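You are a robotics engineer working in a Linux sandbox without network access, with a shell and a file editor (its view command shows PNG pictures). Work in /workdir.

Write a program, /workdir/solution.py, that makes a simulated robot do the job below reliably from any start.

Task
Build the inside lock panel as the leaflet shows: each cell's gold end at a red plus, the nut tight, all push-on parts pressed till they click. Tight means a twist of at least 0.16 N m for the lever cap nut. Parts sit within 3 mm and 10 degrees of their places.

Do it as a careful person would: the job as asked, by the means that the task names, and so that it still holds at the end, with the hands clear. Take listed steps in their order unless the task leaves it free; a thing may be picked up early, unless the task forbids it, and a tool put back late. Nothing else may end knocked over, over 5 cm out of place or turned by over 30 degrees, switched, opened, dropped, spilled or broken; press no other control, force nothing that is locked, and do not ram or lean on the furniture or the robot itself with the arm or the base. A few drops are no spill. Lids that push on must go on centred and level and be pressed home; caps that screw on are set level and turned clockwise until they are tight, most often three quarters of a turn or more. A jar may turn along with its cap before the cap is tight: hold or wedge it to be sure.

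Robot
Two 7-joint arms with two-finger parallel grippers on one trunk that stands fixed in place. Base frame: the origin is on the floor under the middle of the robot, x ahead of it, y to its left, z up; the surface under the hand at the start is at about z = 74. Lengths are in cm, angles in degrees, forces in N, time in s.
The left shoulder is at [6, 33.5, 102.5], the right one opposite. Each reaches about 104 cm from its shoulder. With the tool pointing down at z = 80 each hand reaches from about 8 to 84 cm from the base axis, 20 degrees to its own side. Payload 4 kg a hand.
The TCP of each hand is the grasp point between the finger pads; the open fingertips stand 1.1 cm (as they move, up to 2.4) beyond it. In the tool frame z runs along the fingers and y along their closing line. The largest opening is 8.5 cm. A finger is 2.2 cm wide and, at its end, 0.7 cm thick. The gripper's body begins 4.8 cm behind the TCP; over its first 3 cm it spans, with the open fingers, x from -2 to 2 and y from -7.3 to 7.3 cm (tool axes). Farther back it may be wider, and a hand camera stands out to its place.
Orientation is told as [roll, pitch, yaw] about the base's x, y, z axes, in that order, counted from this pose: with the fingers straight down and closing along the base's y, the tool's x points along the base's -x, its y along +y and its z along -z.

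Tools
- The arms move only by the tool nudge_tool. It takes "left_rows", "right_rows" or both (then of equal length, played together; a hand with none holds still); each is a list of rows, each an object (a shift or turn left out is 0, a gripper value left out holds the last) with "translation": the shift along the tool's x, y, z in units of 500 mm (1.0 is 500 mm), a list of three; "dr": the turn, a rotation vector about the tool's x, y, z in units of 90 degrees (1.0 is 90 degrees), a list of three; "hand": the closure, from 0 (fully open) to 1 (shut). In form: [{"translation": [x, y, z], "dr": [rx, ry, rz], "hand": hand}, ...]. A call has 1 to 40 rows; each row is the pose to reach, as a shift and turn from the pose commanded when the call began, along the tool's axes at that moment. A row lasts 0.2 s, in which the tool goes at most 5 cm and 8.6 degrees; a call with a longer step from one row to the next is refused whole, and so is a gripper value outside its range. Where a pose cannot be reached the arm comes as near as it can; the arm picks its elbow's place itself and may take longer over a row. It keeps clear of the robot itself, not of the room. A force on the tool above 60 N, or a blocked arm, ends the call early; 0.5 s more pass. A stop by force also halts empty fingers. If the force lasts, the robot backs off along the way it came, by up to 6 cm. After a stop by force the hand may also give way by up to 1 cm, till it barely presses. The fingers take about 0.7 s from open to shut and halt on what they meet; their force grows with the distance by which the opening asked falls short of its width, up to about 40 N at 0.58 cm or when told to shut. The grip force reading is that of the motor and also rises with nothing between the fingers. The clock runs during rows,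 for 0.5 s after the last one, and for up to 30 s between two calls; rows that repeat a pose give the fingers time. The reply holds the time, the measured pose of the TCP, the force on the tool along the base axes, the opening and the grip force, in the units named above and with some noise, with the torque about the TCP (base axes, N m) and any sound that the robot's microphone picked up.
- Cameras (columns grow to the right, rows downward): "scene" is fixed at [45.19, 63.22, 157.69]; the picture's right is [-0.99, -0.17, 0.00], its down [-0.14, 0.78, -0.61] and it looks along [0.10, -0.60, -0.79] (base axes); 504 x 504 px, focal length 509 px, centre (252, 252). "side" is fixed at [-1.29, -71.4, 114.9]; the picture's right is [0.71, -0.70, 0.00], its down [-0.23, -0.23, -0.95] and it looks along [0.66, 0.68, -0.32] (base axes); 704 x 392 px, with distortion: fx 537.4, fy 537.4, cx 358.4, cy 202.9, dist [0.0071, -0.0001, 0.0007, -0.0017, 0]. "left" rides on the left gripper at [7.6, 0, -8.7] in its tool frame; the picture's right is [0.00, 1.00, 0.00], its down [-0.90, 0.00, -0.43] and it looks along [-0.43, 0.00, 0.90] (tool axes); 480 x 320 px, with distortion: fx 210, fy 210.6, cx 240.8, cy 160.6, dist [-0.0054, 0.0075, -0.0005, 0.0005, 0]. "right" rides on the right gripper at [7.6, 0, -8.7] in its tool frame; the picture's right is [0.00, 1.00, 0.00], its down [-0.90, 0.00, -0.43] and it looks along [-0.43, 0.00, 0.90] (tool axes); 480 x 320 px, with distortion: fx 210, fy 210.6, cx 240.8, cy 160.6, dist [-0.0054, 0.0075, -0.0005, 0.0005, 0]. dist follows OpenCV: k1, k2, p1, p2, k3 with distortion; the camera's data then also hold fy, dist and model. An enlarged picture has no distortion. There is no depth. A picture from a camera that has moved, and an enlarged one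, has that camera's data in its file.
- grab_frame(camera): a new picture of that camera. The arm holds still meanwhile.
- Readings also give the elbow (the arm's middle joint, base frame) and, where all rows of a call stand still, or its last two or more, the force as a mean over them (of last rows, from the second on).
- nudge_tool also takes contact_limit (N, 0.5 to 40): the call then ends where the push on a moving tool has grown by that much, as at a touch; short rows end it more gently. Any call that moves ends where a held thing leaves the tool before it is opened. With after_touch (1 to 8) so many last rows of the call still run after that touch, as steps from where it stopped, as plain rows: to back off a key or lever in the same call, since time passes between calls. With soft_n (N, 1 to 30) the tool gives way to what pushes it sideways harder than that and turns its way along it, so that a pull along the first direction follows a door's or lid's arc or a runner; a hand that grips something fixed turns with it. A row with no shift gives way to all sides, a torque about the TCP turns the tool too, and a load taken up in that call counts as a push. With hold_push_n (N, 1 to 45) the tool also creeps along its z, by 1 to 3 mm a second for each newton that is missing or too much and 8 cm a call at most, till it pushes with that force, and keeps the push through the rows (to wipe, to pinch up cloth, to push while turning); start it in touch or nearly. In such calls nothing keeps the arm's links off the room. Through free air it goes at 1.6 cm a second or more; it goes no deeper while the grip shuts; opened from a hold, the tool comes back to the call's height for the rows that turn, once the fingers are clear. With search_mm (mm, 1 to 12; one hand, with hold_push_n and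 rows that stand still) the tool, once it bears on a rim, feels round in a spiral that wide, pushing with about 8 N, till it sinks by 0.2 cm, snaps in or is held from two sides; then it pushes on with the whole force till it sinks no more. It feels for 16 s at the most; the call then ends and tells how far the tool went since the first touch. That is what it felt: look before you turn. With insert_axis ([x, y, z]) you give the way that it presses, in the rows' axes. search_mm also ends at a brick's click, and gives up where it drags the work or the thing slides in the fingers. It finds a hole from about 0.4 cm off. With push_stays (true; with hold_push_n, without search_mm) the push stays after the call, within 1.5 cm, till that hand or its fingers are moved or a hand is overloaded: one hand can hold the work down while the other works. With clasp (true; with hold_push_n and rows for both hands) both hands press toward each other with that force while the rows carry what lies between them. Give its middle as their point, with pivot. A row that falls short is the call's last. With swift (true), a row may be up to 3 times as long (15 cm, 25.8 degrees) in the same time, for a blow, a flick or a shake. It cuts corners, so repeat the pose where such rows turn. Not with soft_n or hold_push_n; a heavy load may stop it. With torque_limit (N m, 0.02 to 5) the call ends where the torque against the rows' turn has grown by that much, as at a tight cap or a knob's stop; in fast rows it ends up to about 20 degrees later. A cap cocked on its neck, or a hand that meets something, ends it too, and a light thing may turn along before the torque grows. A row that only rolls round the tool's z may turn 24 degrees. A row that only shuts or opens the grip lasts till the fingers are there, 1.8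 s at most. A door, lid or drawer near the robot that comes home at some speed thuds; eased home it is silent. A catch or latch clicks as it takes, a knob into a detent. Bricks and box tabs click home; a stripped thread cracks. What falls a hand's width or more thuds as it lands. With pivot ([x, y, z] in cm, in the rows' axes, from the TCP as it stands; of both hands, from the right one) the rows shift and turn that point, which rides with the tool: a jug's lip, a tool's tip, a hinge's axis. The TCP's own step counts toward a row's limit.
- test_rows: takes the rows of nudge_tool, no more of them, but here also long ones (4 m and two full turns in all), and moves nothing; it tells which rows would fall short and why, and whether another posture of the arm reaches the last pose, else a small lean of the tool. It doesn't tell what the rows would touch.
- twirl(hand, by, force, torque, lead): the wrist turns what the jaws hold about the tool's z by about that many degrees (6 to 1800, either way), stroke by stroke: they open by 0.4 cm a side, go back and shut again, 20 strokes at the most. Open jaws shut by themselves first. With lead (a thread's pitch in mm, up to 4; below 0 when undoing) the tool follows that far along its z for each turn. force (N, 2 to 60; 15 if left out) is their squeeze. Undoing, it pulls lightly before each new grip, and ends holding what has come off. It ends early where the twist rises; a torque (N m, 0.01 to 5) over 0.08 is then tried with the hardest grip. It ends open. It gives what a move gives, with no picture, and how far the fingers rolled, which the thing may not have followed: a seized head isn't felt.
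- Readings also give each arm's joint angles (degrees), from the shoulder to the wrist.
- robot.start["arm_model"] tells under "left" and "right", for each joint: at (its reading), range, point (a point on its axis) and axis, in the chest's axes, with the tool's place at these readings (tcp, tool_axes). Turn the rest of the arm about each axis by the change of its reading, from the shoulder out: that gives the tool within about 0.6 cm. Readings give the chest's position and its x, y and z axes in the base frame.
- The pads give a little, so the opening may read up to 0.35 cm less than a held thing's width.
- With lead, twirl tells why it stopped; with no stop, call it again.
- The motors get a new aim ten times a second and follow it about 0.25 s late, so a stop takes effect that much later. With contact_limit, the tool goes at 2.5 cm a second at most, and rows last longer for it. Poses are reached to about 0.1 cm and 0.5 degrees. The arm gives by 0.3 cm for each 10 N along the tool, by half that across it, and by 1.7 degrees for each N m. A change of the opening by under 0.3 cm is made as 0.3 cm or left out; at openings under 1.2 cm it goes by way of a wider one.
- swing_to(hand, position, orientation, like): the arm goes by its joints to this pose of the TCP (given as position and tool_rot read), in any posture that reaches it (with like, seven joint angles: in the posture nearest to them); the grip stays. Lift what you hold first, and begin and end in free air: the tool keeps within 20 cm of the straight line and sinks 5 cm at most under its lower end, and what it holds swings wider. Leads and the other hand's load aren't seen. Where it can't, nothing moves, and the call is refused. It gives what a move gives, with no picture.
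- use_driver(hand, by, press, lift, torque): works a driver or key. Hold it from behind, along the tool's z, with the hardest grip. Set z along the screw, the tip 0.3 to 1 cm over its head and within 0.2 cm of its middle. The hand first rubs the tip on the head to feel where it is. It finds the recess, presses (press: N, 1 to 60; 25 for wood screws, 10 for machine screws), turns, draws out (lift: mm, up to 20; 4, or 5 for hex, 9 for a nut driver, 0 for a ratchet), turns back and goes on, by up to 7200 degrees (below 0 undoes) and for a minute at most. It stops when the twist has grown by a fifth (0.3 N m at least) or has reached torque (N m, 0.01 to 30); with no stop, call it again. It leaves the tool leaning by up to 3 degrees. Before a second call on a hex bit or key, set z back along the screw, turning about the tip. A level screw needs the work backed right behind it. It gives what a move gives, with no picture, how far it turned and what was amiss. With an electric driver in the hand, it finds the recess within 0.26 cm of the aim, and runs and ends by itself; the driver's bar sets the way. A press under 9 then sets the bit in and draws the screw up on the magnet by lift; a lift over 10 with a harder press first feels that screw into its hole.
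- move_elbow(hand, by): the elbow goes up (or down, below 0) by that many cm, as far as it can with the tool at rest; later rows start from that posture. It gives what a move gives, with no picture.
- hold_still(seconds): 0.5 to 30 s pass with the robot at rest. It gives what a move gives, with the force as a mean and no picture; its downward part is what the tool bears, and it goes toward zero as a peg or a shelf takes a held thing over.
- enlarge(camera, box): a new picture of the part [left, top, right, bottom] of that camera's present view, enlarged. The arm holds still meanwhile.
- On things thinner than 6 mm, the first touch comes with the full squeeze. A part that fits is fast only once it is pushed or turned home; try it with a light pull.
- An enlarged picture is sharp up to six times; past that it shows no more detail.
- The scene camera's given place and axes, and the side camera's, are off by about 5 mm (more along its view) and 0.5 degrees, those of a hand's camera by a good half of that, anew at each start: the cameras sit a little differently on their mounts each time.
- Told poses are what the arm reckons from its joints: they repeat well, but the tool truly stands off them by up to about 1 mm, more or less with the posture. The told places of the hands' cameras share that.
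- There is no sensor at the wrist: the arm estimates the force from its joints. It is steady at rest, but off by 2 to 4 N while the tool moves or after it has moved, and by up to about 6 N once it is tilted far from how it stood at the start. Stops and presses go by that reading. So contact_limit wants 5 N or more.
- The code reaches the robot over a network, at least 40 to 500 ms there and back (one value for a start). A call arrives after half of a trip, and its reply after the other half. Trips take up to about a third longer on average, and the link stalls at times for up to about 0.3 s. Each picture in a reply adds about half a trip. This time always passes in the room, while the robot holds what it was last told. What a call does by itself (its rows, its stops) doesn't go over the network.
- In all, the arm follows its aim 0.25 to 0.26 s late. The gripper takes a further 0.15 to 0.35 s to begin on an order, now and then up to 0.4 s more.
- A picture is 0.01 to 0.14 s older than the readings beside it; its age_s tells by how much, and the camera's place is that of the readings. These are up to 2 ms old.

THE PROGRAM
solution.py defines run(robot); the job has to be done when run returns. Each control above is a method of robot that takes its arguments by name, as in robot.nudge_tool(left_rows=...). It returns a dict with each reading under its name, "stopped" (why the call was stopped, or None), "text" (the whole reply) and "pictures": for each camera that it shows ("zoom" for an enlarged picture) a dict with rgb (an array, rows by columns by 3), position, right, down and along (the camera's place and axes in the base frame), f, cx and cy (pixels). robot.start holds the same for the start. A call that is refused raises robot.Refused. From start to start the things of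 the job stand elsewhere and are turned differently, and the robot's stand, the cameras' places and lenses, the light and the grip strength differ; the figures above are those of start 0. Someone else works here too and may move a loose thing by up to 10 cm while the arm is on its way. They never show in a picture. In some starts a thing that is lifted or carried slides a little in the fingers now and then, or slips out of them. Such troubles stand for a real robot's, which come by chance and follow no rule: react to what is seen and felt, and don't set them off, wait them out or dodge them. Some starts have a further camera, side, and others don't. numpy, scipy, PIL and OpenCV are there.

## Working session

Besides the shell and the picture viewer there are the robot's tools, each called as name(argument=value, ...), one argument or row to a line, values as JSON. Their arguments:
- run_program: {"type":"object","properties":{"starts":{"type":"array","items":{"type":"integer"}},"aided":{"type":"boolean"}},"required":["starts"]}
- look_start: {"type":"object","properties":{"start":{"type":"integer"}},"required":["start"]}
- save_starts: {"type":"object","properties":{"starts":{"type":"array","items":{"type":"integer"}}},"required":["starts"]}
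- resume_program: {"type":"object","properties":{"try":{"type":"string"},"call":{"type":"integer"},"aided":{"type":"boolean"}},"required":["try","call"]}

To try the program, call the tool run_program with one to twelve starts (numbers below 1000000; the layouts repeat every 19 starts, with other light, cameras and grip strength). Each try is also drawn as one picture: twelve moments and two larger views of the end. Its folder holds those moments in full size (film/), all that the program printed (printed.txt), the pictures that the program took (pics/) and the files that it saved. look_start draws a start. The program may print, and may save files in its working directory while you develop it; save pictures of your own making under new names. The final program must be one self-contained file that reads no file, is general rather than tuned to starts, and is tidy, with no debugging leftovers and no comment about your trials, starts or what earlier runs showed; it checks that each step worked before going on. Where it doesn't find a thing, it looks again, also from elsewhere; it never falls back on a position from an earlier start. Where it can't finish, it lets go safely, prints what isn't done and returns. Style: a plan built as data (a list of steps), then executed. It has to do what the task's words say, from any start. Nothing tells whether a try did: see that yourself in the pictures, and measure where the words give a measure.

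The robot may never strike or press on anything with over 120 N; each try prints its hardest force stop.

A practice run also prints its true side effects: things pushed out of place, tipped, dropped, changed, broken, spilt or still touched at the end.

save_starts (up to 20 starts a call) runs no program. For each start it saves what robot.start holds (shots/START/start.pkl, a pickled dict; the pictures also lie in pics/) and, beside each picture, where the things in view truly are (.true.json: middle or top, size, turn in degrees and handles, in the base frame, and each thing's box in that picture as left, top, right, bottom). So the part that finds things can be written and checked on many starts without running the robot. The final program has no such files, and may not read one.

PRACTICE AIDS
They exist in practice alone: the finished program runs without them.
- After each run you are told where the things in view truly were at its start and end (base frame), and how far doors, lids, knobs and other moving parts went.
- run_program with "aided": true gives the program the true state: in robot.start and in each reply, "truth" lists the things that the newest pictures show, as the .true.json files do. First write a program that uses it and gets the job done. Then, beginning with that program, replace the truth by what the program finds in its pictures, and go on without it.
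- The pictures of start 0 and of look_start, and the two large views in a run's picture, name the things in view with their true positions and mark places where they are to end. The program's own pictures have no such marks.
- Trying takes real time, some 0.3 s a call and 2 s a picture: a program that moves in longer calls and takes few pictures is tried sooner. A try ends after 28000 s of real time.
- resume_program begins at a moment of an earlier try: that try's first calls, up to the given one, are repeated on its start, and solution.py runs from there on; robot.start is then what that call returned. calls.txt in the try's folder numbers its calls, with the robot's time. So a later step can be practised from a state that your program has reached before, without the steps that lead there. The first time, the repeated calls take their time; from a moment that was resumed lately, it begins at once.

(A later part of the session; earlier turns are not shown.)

View /workdir/view/m.png

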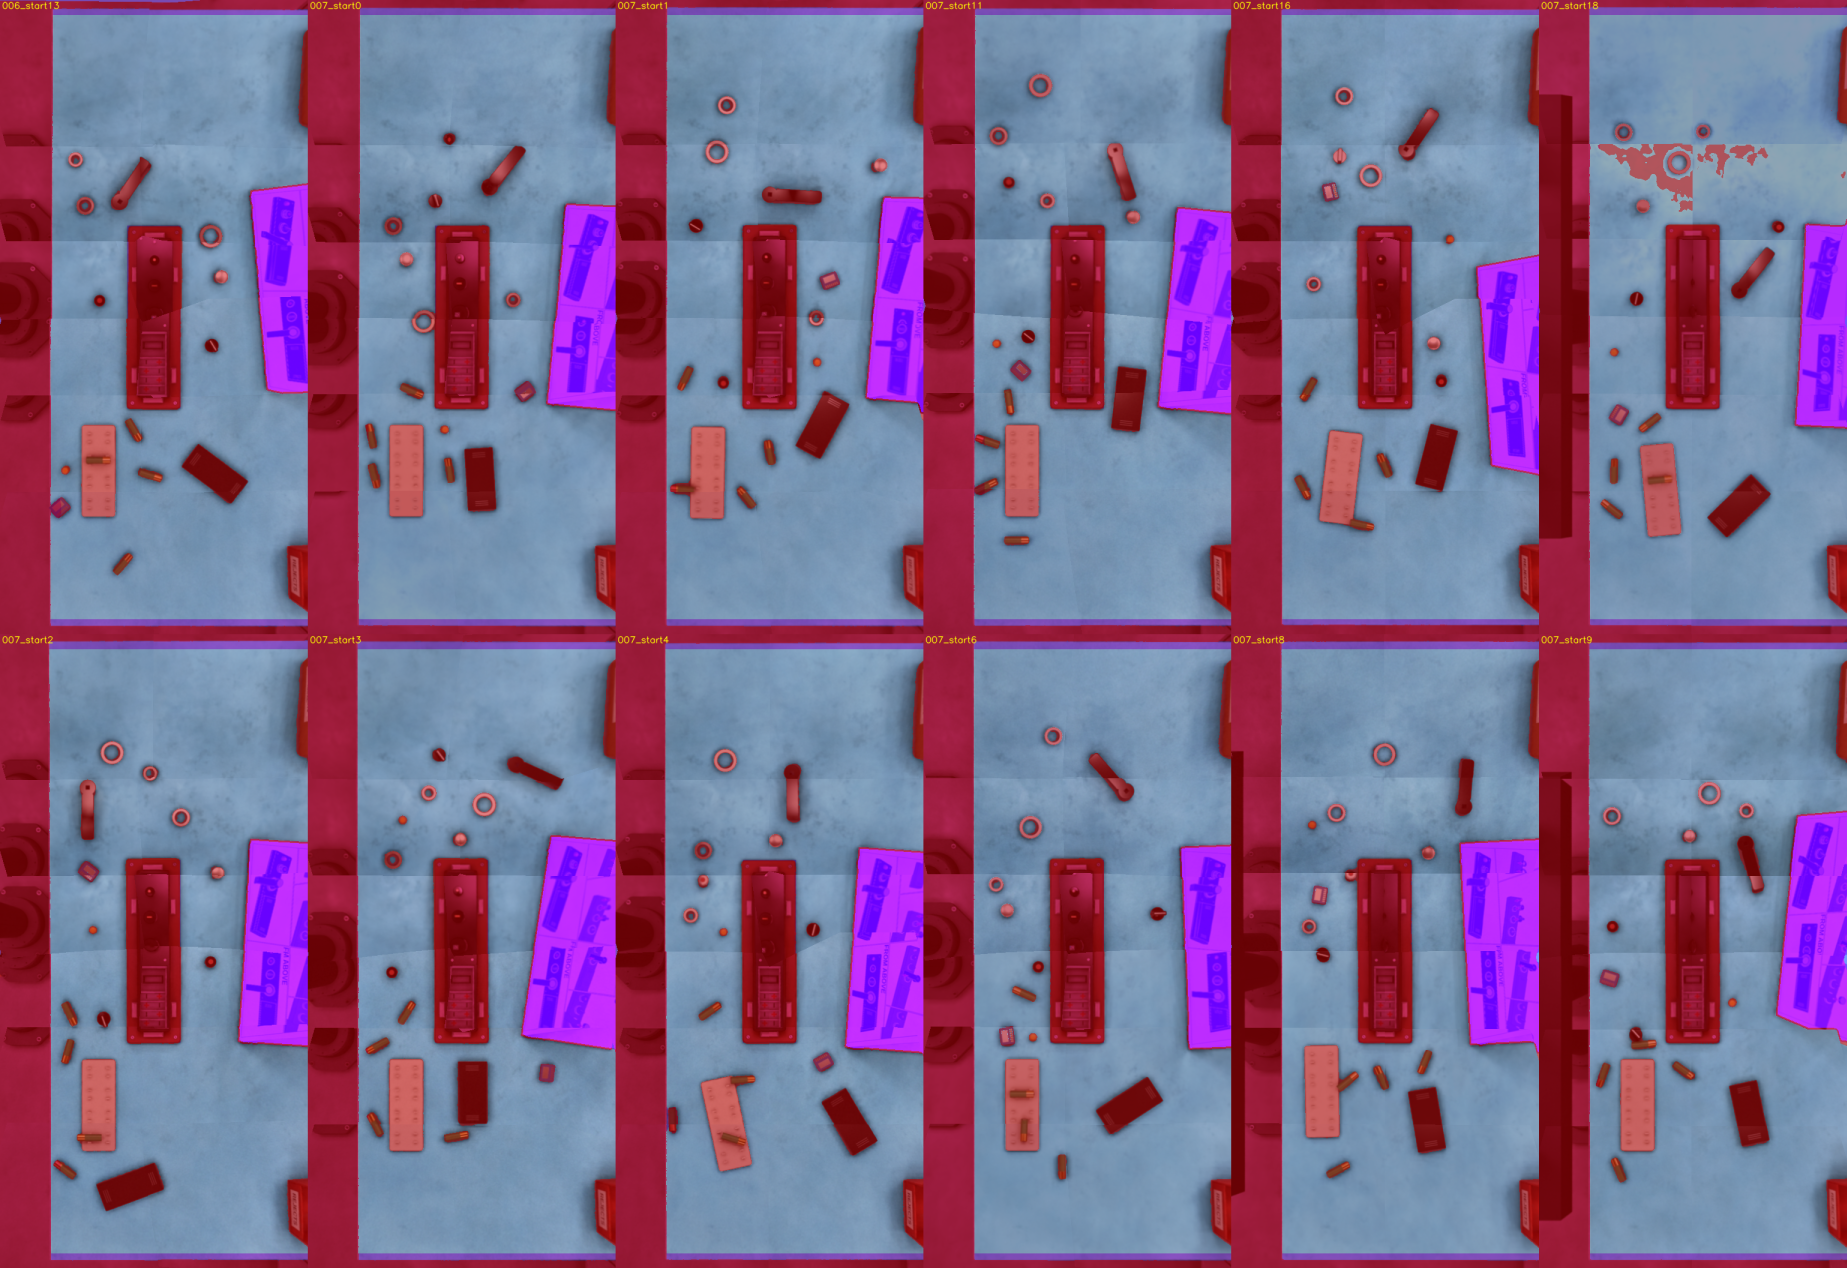

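```bash
cd /workdir; ls; ls src runs | head -80; cat src/a_geometry.py src/b_parts.py
```

```text
ba0.py
ba1.py
cal.pkl
ch0.py
collect.py
dev.py
dims.py
exp.py
harness.py
lib0.py
lib1.py
mk.sh
mont.py
pan.json
pan0.py
pan1.py
parts0.py
pics
pr.sh
runs
shapes0.py
shots
show_truth.py
solution.py
src
start0
t_fit.py
tri.py
view
vw.py
runs:
002_start0
003_start0
004_start0
005_start0
005_start1
006_start13
007_start0
007_start1
007_start11
007_start14
007_start16
007_start18
007_start2
007_start3
007_start4
007_start6
007_start8
007_start9
008_start14
009_start0
010_start0
011_start3
012_start3
013_start3
014_start3
015_start3
016_start3

src:
a_geometry.py
b_parts.py
c_fit.py
d_arm.py
e_chart.py
"""Build the inside lock panel: radio module, cells, cover, trim rings, controls, lever and nut.

Lengths are in cm, angles in degrees, forces in N. A pose is a 4 x 4 matrix.
"""
import math
from dataclasses import dataclass, field

import cv2
import numpy as np
from scipy.spatial.transform import Rotation

X, Y, Z = np.eye(3)


class Trouble(Exception):
    """A step did not work."""


# ---------------------------------------------------------------- geometry

def turn(axis, degrees):
    T = np.eye(4)
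    T[:3, :3] = Rotation.from_rotvec(np.asarray(axis, float) * degrees, degrees=True).as_matrix()
    return T


def shift(x=0.0, y=0.0, z=0.0):
    T = np.eye(4)
    T[:3, 3] = x, y, z
    return T


def twist(v):
    """The pose of a shift v[:3] and a rotation vector v[3:]."""
    return shift(*v[:3]) @ turn(v[3:], 1.0)


def inverse(T):
    out = np.eye(4)
    out[:3, :3] = T[:3, :3].T
    out[:3, 3] = -T[:3, :3].T @ T[:3, 3]
    return out


def apply(T, points):
    return np.asarray(points, float) @ T[:3, :3].T + T[:3, 3]


def rotvec(T):
    return Rotation.from_matrix(T[:3, :3]).as_rotvec(degrees=True)


def angle(a, b):
    return np.degrees(np.arctan2(np.linalg.norm(np.cross(a, b)), np.dot(a, b)))


def heading(v):
    return np.degrees(np.arctan2(v[1], v[0]))


def wrap(degrees):
    return (degrees + 180.0) % 360.0 - 180.0


def distance(A, B):
    return float(np.linalg.norm(A[:3, 3] - B[:3, 3]))


def circle(r, z, x=0.0, y=0.0, n=36):
    a = np.arange(n) * 2 * np.pi / n
    return np.stack([x + r * np.cos(a), y + r * np.sin(a), np.full(n, z)], 1)


def rectangle(half_x, half_y, z, x=0.0, y=0.0):
    return np.array([(x + i * half_x, y + j * half_y, z) for i, j in ((1, -1), (1, 1), (-1, 1), (-1, -1))])


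def cross_mark(long, short, z, x, y):
    arm = np.array([(long, -short, 0.0), (long, short, 0.0), (short, short, 0.0)])
    return np.vstack([apply(shift(x, y, z) @ turn(Z, a), arm) for a in (0, 90, 180, 270)])


def lathe(*profile, x=0.0, y=0.0):
    """The corners of a round solid with the given (radius, height) profile."""
    return np.vstack([circle(r, z, x, y) for r, z in profile])


def stack(*loops):
    return np.vstack(loops)


@dataclass
class Shape:
    """What a camera sees of a thing: outlines of convex solids, and flat anticlockwise marks."""
    solids: list = field(default_factory=list)
    marks: list = field(default_factory=list)

    @property
    def corners(self):
        return np.vstack(self.solids + self.marks)



# ---------------------------------------------------------------- the panel and its parts
# The panel's frame lies on the table under the middle of the shell, with y toward the lamp.
# A part's frame lies under its middle as it is fitted; a cell's lies on its axis, with x toward the gold end.

TABLE_HEIGHT = 74.0
SOCKET, BAY, SPINDLE, BLADE, PIN, LAMP = -5.8, -9.6, 1.2, 6.8, 11.6, 15.1
SLOTS = [-14.64 + 1.81 * i for i in range(4)]
SIGN_X, SIGN_Z = 1.3, 1.87
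FRONT = turn(X, 90)
LYING = turn(X, -90)

# The room that the finished panel takes up: x range, y range and height.
PANEL_BLOCKS = [((-5.6, 5.6), (-19.1, 19.1), 0.9), ((-4.7, 4.7), (-18.0, 18.0), 2.2),
                ((-3.6, 3.6), (-16.9, 16.9), 4.9), ((-1.7, 1.7), (-0.5, 13.0), 8.2)]


def panel_shape(polarity):
    """The panel's clear marks, with each slot's plus on the given side of x."""
    marks = [circle(0.24, 3.57, x, y) for x in (-2.6, 2.6) for y in (-2.0, 15.8)]
    marks += [rectangle(0.43, 0.125, 4.8, y=BLADE), circle(0.22, 4.8, y=PIN), circle(0.3, 3.83, y=LAMP)]
    for side, y in zip(polarity, SLOTS):
        marks += [cross_mark(0.55, 0.15, SIGN_Z, side * SIGN_X, y), rectangle(0.125, 0.45, SIGN_Z, -side * SIGN_X, y)]
    return Shape(marks=marks)


@dataclass(eq=False)
class Kind:
    """A kind of thing.

    probes: points on it, by the colour that they have.
    period: the turn about z after which it looks the same, 0 if it is round.
    grip: how it is held for fitting: its width there, the fingertips' height, and the fingers' turn from closing along y.
    rests: the poses in which it lies on the table, each with the (turn, width) pairs that the fingers can take it by.
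    """
    name: str
    shape: Shape
    probes: dict
    period: int
    grip: tuple = ()
    rests: list = field(default_factory=lambda: [(np.eye(4), [])])


def all_round(width):
    return [(np.eye(4), [(yaw, width) for yaw in range(0, 180, 30)])]


def ring(name, outer, inner):
    return Kind(name, Shape(marks=[circle(outer - 0.05, 0.8), circle(inner, 0.8)]),
                {"other": circle((outer + inner) / 2, 0.8, n=8)}, 0, (2 * outer, 0.2, 0), all_round(2 * outer))


BOARD = Kind("board", Shape(marks=[rectangle(5.5, 19.0, 0.6)]),
             {"brown": [(x, y, 0.8) for x in (-4.9, 4.9) for y in (-16, -5, 0, 5, 16)]}, 180)
LARGE_RING = ring("large trim ring", 2.35, 1.71)
MEDIUM_RING = ring("medium trim ring", 1.85, 1.31)
SMALL_RING = ring("small trim ring", 1.5, 1.01)
NUT = Kind("lever cap nut", Shape(marks=[circle(1.27, 1.31)]),
           {"other": circle(0.6, 1.4, n=6)}, 0, (2.6, 0.3, 0), all_round(2.6))
LENS = Kind("lamp lens", Shape([lathe((0.69, 0), (0.69, 1.1), (0.55, 1.3))], [circle(0.55, 1.3)]),
            {"orange": circle(0.3, 1.0, n=4)}, 0, (1.4, 0.3, 0), all_round(1.4))
BUTTON = Kind("privacy button", Shape([lathe((1.11, 0), (1.11, 1.49), (0.95, 1.6))], [circle(0.51, 1.61)]),
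              {"red": circle(0.2, 1.6, n=4)}, 0, (2.3, 0.4, 0), all_round(2.3))
TURN_PIECE = Kind(
    "turn piece",
    Shape([lathe((1.37, 0), (1.37, 0.62)), stack(rectangle(1.33, 0.38, 0.7), rectangle(1.33, 0.38, 2.03))],
          [rectangle(1.12, 0.1, 2.11)]),
    {"other": rectangle(0.3, 0.8, 0.7)}, 180, (0.85, 0.95, 0), all_round(2.8))
LEVER = Kind(
    "paddle lever",
    Shape([lathe((1.58, 0), (1.58, 2.32)),
           stack(rectangle(4.62, 1.17, 1.53, x=-5.62), rectangle(4.62, 1.17, 2.29, x=-5.62)),
           stack(rectangle(0.5, 1.17, 0.08, x=-9.73), rectangle(0.5, 1.17, 1.6, x=-9.73))],
          [rectangle(0.43, 0.43, 2.4)]),
    {"other": [(x, 0, 2.3) for x in (1, -1.5, -3.5, -5.5, -7.5, -9.5)]}, 360, (3.2, 0.5, 0),
    [(np.eye(4), [(-20, 3.2), (0, 3.2), (20, 3.2)])])
COVER = Kind(
    "cell bay cover",
    Shape([stack(rectangle(2.89, 6.39, 0), rectangle(2.89, 6.39, 1.19))],
          [rectangle(1.31, 0.09, 1.3, y=side * y) for side in (1, -1) for y in (4.71, 5.11, 5.51)]),
    {"dark": stack(rectangle(2.2, 5.6, 1.3), rectangle(2.2, 2.0, 1.3))}, 180, (5.8, 0.45, 90),
    [(np.eye(4), [(90, 5.8)])])
MODULE = Kind(
    "radio module",
    Shape([stack(rectangle(1.7, 0.5, 0.02), rectangle(1.7, 0.5, 2.79))],
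          [apply(FRONT, rectangle(1.2, 0.61, 0.5, y=1.8))]
          + [apply(FRONT, rectangle(0.1, 0.25, 0.5, x=0.4 * k, y=0.45)) for k in range(-3, 4)]),
    {"blue": [(x, -0.2, z) for x in (-1.45, 1.45) for z in (1.0, 2.5)]}, 360, (1.0, 1.6, 0),
    [(shift(z=0.5) @ LYING @ shift(z=-1.4), [(90, 3.4), (0, 2.8)]), (np.eye(4), [(0, 1.0)])])
CELL = Kind(
    "cell", Shape([apply(turn(Y, 90), lathe((0.65, -2.45), (0.7, -2.4), (0.7, 2.4), (0.65, 2.45)))]),
    {"green": [(x, 0, 0.5) for x in (-1.9, -1.0, 0.2)], "gold": rectangle(0.3, 0.35, 0.5, x=1.75)}, 360,
    (1.42, -0.3, 0), [(shift(z=0.71), [(0, 1.42), (90, 5.0)])])
```

```bash
cd /workdir; cat src/c_fit.py src/d_arm.py
```

```text
# ---------------------------------------------------------------- fitting shapes to pictures

class View:
    """An undistorted picture with its camera, and the boxes (pose, low, high) that hide things in it."""

    def __init__(self, picture, mount, blockers=()):
        axes = np.stack([picture["right"], picture["down"], picture["along"]], 1)
        self.told = shift(*picture["position"])
        self.told[:3, :3] = Rotation.from_matrix(axes).as_matrix()
        self.pose = self.told @ mount
        self.f = picture["f"]
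        self.centre = np.array([picture["cx"], picture["cy"]]) - 0.5
        self.rgb = np.ascontiguousarray(picture["rgb"]).astype(np.float32)
        self.soft = cv2.GaussianBlur(self.rgb, (0, 0), 0.9)
        self.blockers = list(blockers)

    @property
    def eye(self):
        return self.pose[:3, 3]

    def project(self, points, pose=None):
        local = apply(inverse(self.pose if pose is None else pose), points)
        return self.centre + self.f * local[..., :2] / np.maximum(local[..., 2:], 1e-3)

    def scale(self, point):
        """Pixels for each cm at this point."""
        return self.f / max(apply(inverse(self.pose), point)[2], 1e-3)

    def colours(self, uv):
        uv = np.asarray(uv, np.float32)
        return cv2.remap(self.soft, uv[..., 0], uv[..., 1], cv2.INTER_LINEAR, borderMode=cv2.BORDER_REPLICATE)

    def shows(self, points, border=3):
        uv = self.project(points)
        seen = np.all((uv >= border) & (uv < np.array(self.rgb.shape[1::-1]) - border - 1), axis=-1)
        for T, low, high in self.blockers:
            eye = apply(inverse(T), self.eye)
            ray = apply(inverse(T), points) - eye
            ray[np.abs(ray) < 1e-9] = 1e-9
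            a, b = (np.asarray(low) - eye) / ray, (np.asarray(high) - eye) / ray
            enter, leave = np.minimum(a, b).max(-1), np.maximum(a, b).min(-1)
            seen &= (enter > leave) | (enter > 1.0) | (leave < 0.0)
        return seen


def along_loop(loop, step):
    """Evenly spaced points on a closed polygon, and its direction at them."""
    edges = np.roll(loop, -1, 0) - loop
    lengths = np.linalg.norm(edges, axis=1) + 1e-9
    ends = np.cumsum(lengths)
    n = max(8, int(ends[-1] / step))
    s = (np.arange(n) + 0.5) * ends[-1] / n
    i = np.searchsorted(ends, s)
    directions = edges[i] / lengths[i, None]
    return loop[i] + directions * (s - ends[i] + lengths[i])[:, None], directions


def edges_of(shape, T, view):
    """The shape's visible edge points: in its own frame, in the picture, and their normals there."""
    step = 5.0 / view.scale(T[:3, 3])
    eye = apply(inverse(T), view.eye)
    hulls, samples = [], []
    for solid in shape.solids:
        uv = view.project(apply(T, solid)).astype(np.float32)
        order = cv2.convexHull(uv, returnPoints=False).ravel()
        hulls.append(uv[order])
        samples.append(along_loop(solid[order], step))
    for i, (points, directions) in enumerate(samples):
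        uv = view.project(apply(T, points))
        outer = np.ones(len(points), bool)
        for hull in hulls[:i] + hulls[i + 1:]:
            side = np.roll(hull, -1, 0) - hull
            to = uv[:, None] - hull
            outer &= np.any(side[:, 0] * to[..., 1] - side[:, 1] * to[..., 0] < 0, axis=1)
        samples[i] = points[outer], directions[outer]
    for mark in shape.marks:
        if angle(np.cross(mark, np.roll(mark, -1, 0)).sum(0), eye - mark[0]) < 80:
            samples.append(along_loop(mark, step))
    points = np.vstack([np.zeros((0, 3))] + [p for p, _ in samples])
    directions = np.vstack([np.zeros((0, 3))] + [d for _, d in samples])
    seen = view.shows(apply(T, points))
    points, directions = points[seen], directions[seen]
    uv = view.project(apply(T, points))
    tangent = view.project(apply(T, points + 0.01 * directions)) - uv
    tangent /= np.linalg.norm(tangent, axis=1, keepdims=True) + 1e-12
    return points, uv, tangent[:, ::-1] * (1, -1)


def match_edges(shape, T, view, reach):
    """For each edge point, the picture's best edge within `reach` pixels along the normal."""
    points, uv, normals = edges_of(shape, T, view)
    if not len(points):
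        return points, uv, normals, np.zeros(0), np.zeros(0)
    s = np.arange(-reach - 1.5, reach + 1.6, 0.5)
    profile = view.colours(uv[:, None] + s[:, None] * normals[:, None])
    slope = np.linalg.norm(profile[:, 4:] - profile[:, :-4], axis=2) / 2
    s = s[2:-2]
    peak = (slope[:, 1:-1] >= slope[:, :-2]) & (slope[:, 1:-1] > slope[:, 2:])
    worth = peak * np.sqrt(slope[:, 1:-1]) * np.exp(-0.5 * (s[1:-1] / (0.8 * reach)) ** 2)
    i, rows = worth.argmax(1) + 1, np.arange(len(points))
    before, top, after = slope[rows, i - 1], slope[rows, i], slope[rows, i + 1]
    offset = s[i] + 0.25 * np.clip((before - after) / np.minimum(before - 2 * top + after, -1e-6), -1, 1)
    weight = peak[rows, i - 1] * np.clip((top - 2.5) / 8.0, 0.0, 1.0)
    return points, uv + offset[:, None] * normals, normals, weight, offset


def agreement(shape, T, views):
    """The share of the shape's visible edge that the pictures confirm."""
    good = []
    for view in views:
        *_, weight, offset = match_edges(shape, T, view, 3.0)
        good.append((weight > 0.2) & (np.abs(offset) < max(1.2, 0.03 * view.scale(T[:3, 3]))))
    good = np.concatenate(good)
    return float(good.sum() / max(len(good), 25))


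def adjust(shape, views, arrange, spread, seeds=None):
    """The values v, each near 0 within its spread, for which the poses arrange(v, view) fit the pictures best."""
    spread = np.asarray(spread, float)
    free, v = np.flatnonzero(spread), np.zeros(len(spread))
    for round_, reach in enumerate((6, 6, 4, 3, 2.5, 2.5)):
        normal_matrix = np.diag(1.0 / spread[free] ** 2)
        gradient = -v[free] / spread[free] ** 2
        for i, view in enumerate(views):
            now = arrange(v, view)
            near = seeds[i] if seeds and round_ == 0 else now
            points, found, normals, weight, offset = match_edges(shape, near, view, reach)
            base = view.project(apply(now, points))
            moved = [view.project(apply(arrange(v + 0.01 * np.eye(len(v))[k], view), points)) for k in free]
            J = np.stack([((m - base) * normals).sum(1) / 0.01 for m in moved], 1)
            weight = weight / (1.0 + (offset / (0.45 * reach)) ** 2) ** 2 / 4.0
            normal_matrix += J.T @ (J * weight[:, None])
            gradient += J.T @ (weight * ((found - base) * normals).sum(1))
        v[free] += np.linalg.solve(normal_matrix, gradient)
    return v


def refine(shape, T, views, spread, frame=None, seeds=None):
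    """Fit the pose to the pictures' edges. `spread` is the doubt in the six freedoms of `frame`."""
    frame = shift(*T[:3, 3]) if frame is None else frame
    local = inverse(frame) @ T
    return frame @ twist(adjust(shape, views, lambda v, _: frame @ twist(v) @ local, spread, seeds)) @ local


def calibrate(shape, T, views):
    """From views of a fixed thing: its pose, and how the camera sits off its told place."""
    def arrange(v, view):
        return view.pose @ inverse(view.told @ twist(v[6:])) @ T @ twist(v[:6])

    seeds = [search(shape, [T], view, 1.5)[0] for view in views]
    v = adjust(shape, views, arrange, (1, 1, 1, 0.1, 0.1, 2) + (0.4,) * 6, seeds)
    return T @ twist(v[:6]), twist(v[6:])


def edge_maps(view, shrink):
    """Edge strength for twelve directions, in a shrunken picture."""
    small = cv2.resize(view.soft, None, fx=1 / shrink, fy=1 / shrink, interpolation=cv2.INTER_AREA)
    gx, gy = cv2.Sobel(small, -1, 1, 0) / 8, cv2.Sobel(small, -1, 0, 1) / 8
    size = np.sqrt((gx ** 2 + gy ** 2).sum(2)) + 1e-6
    maps = []
    for a in (np.arange(12) * np.pi / 12).tolist():
        across = np.linalg.norm(gx * math.cos(a) + gy * math.sin(a), axis=2)
        maps.append((across / size) ** 6 * size / (size + 10.0))
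    return np.array(maps)


def direction_bins(normals):
    return np.round(np.arctan2(normals[:, 1], normals[:, 0]) * 12 / np.pi).astype(int) % 12


def slid_sum(maps, uv, reach):
    """The sum of each map at its spot, for all shifts of the spots by up to reach = (columns, rows)."""
    size = 2 * np.asarray(reach) + 1
    total = np.zeros(size[::-1], np.float32)
    for values, corner in zip(maps, np.round(uv).astype(int) - reach):
        low, high = np.maximum(corner, 0), np.minimum(corner + size, values.shape[::-1])
        if np.all(high > low):
            (a, b), (c, d) = low - corner, high - corner
            total[b:d, a:c] += values[low[1]:high[1], low[0]:high[0]]
    return total


def search(shape, guesses, view, span, axes=(X, Y)):
    """Slide each guess by up to `span` along two axes; the poses, best first."""
    maps = edge_maps(view, 2)
    r = int(np.ceil(span * view.scale(guesses[0][:3, 3]) / 2))
    results = []
    for T in guesses:
        points, uv, normals = edges_of(shape, T, view)
        if len(points) < 8:
            results.append((0.0, T))
            continue
        score = slid_sum([maps[b] for b in direction_bins(normals)], uv / 2 - 0.25, (r, r))
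        row, col = np.unravel_index(score.argmax(), score.shape)
        middle = apply(T, points.mean(0))
        J = np.stack([view.project(middle + a * 0.1) - view.project(middle) for a in axes], 1) / 0.1
        step = np.linalg.solve(J, 2 * np.array([col - r, row - r])) @ np.array(axes)
        results.append((score.max() / (len(points) + 20), shift(*step) @ T))
    return [T for _, T in sorted(results, key=lambda result: -result[0])]

# ---------------------------------------------------------------- the arms

EYE = np.array([7.6, 0.0, -8.7])
CAMERA = shift(*EYE) @ turn(Y, -25.5) @ turn(Z, 90)
SIGHT = turn(Y, -10)[:3, 2]
FULL_OPENING = 8.5


def tip_length(opening):
    """How far the fingertips stand beyond the TCP."""
    return float(np.interp(opening, (0, 1.5, 3, 4.5, 6, 7.25, 8.5), (2.39, 2.41, 2.34, 2.16, 1.88, 1.54, 1.09)))


def finger_boxes(opening):
    """Boxes (low, high) in the tool frame that enclose the fingers and their links."""
    tip, gap = tip_length(opening), opening / 2
    right = [((-1.15, gap - 0.03, tip - 3.9), (1.15, gap + 0.8, tip + 0.05)),
             ((-0.85, gap + 0.6, tip - 3.9), (0.85, gap + 1.55, tip - 0.5)),
             ((-2.0, min(gap, 2.0), -9.0), (2.0, 7.3, tip - 3.6))]
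    return right + [((lo[0], -hi[1], lo[2]), (hi[0], -lo[1], hi[2])) for lo, hi in right]


def lean_and_yaw(T):
    """Split a tool's orientation into a lean (rotation vector) after a yaw from pointing down."""
    axis = np.cross(-Z, T[:3, 2])
    lean = axis / max(np.linalg.norm(axis), 1e-9) * angle(-Z, T[:3, 2])
    return lean, heading((turn(-lean, 1.0) @ T @ DOWN)[:3, 0])


def tool_pose(position, yaw, lean=(0.0, 0.0, 0.0)):
    return shift(*position) @ turn(lean, 1.0) @ turn(Z, yaw) @ DOWN


class Link:
    """The robot, and its newest readings."""

    def __init__(self, robot):
        self.robot, self.readings, self.sounds = robot, robot.start, []

    def call(self, control, **arguments):
        try:
            reply = getattr(self.robot, control)(**arguments)
        except self.robot.Refused as refusal:
            raise Trouble(f"{control} was refused: {refusal}") from None
        if "time_s" in reply:
            self.readings = reply
        self.sounds += [line for line in reply["text"].splitlines() if line.startswith("sound")]
        return reply


class Arm:
    def __init__(self, link, name):
        self.link, self.name = link, name
        self.side = 1 if name == "left" else -1
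        start = link.robot.start
        model = start["arm_model"][name]
        shoulder, elbow, wrist = (np.array(model["point"][i]) for i in (1, 3, 5))
        self.shoulder = np.array(start["chest position"]) + shoulder @ np.array(start["chest axes"])
        self.upper, self.fore = np.linalg.norm(elbow - shoulder), np.linalg.norm(wrist - elbow)
        self.hand = np.linalg.norm(model["tcp"] - wrist)
        self.mount = np.eye(4)

    def reading(self, what):
        return self.link.readings[f"{self.name}_{what}"]

    @property
    def pose(self):
        roll, pitch, yaw = self.reading("tool_rot")
        return shift(*self.reading("position")) @ turn(Z, yaw) @ turn(Y, pitch) @ turn(X, roll) @ DOWN

    @property
    def opening(self):
        return self.reading("grip_width")

    def posture(self, T):
        """The spare reach at this pose, and the joint angles that take it with the elbow up."""
        z = T[:3, 2]
        line = T[:3, 3] - self.hand * z - self.shoulder
        span = np.linalg.norm(line)
        line /= span
        up = Z - line[2] * line
        ahead = min((span ** 2 + self.upper ** 2 - self.fore ** 2) / (2 * span), self.upper)
        upper = ahead * line + np.sqrt(self.upper ** 2 - ahead ** 2) * up / np.linalg.norm(up)
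        fore = (span * line - upper) / self.fore
        hinge = np.array([-line[1], line[0], 0.0]) / np.hypot(line[0], line[1])
        lift = heading((upper[2], np.cross(Z, upper) @ hinge))
        swivel = heading((z @ np.cross(hinge, fore), z @ hinge))
        joints = (-self.side * heading(line), lift, 0.0, angle(upper, fore),
                  self.side * swivel, angle(fore, z), -self.side * heading(fore @ T[:3, :3]))
        return min(self.upper + self.fore - span, span - 27.0), joints

    def ease(self, T):
        """How well the arm can take this pose: above 0 it can, and 1 is at ease."""
        spare, (*_, swivel, bend, roll) = self.posture(T)
        return min((spare - 1.0) / 5.0, (111.0 - bend) / 12.0, (bend - 15.0) / 15.0,
                   (160.0 - max(abs(swivel), abs(roll))) / 30.0, 1.0)

    def outward(self, point):
        """The axis about which the tool leans to point away from the shoulder."""
        return turn(Z, heading(point - self.shoulder) - 90)[:3, 0]

    def viewpoints(self, target, span, yaws, lean=(0.0, 0.0, 0.0)):
        """Poses within reach from which the camera sees the target `span` away, the most upright first."""
        for extra in (0, 8, 16, 24, 32):
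            for yaw in yaws:
                T = tool_pose((0, 0, 0), yaw, lean + extra * self.outward(target))
                T = shift(*(target - apply(T, EYE + span * SIGHT))) @ T
                if self.ease(T) > 0.15:
                    yield T

    def line(self, goal, step):
        """Poses on the straight way to the goal."""
        start = self.pose
        swing = rotvec(inverse(start) @ goal)
        n = max(1, int(np.ceil(max(distance(start, goal) / step, np.linalg.norm(swing) / 7.0))))
        return [shift(*t * (goal - start)[:3, 3]) @ start @ turn(swing, t) for t in np.arange(1, n + 1) / n]

    def rows(self, poses):
        steps = [inverse(self.pose) @ T for T in poses]
        return [{"translation": (S[:3, 3] / 50).tolist(), "dr": (rotvec(S) / 90).tolist()} for S in steps]

    def nudge(self, rows, **options):
        return self.link.call("nudge_tool", **{f"{self.name}_rows": rows}, **options)

    def move(self, goal, step=3.5, **options):
        """Go straight to the goal; tells why the move was stopped, or None."""
        poses = self.line(goal, max(step, distance(self.pose, goal) / 38))
        return self.nudge(self.rows(poses + poses[-1:]), **options)["stopped"]

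    def swing(self, goal):
        orientation = Rotation.from_matrix((goal @ DOWN)[:3, :3]).as_euler("xyz", degrees=True)
        return self.link.call("swing_to", hand=self.name, position=goal[:3, 3].tolist(),
                              orientation=orientation.tolist(), like=list(map(float, self.posture(goal)[1])))["stopped"]

    def grip(self, opening):
        self.nudge([{"hand": float(np.clip(1 - opening / FULL_OPENING, 0, 1))}] * 2)

    def picture(self, box):
        picture = self.link.call("enlarge", camera=self.name, box=[int(v) for v in box])["pictures"]["zoom"]
        return View(picture, self.mount, [(self.pose, *b) for b in finger_boxes(self.opening)])

    def look(self, points, margin=0.8):
        """An enlarged picture that shows these points with a margin round them."""
        full = self.link.robot.start["pictures"][self.name]
        local = apply(inverse(self.pose @ CAMERA), np.atleast_2d(points))
        uv = np.array([full["cx"], full["cy"]]) + full["f"] * local[:, :2] / np.maximum(local[:, 2:], 1.0)
        frame = np.array(full["rgb"].shape[1::-1], float)
        need = np.ptp(uv, axis=0) + 2 * margin * full["f"] / max(local[:, 2].min(), 1.0)
        size = frame * np.clip((need / frame).max(), 1 / 6, 1)
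        corner = np.clip((uv.min(0) + uv.max(0) - size) / 2, 0, frame - size)
        return self.picture(np.round([*corner, *(corner + size)]))
```

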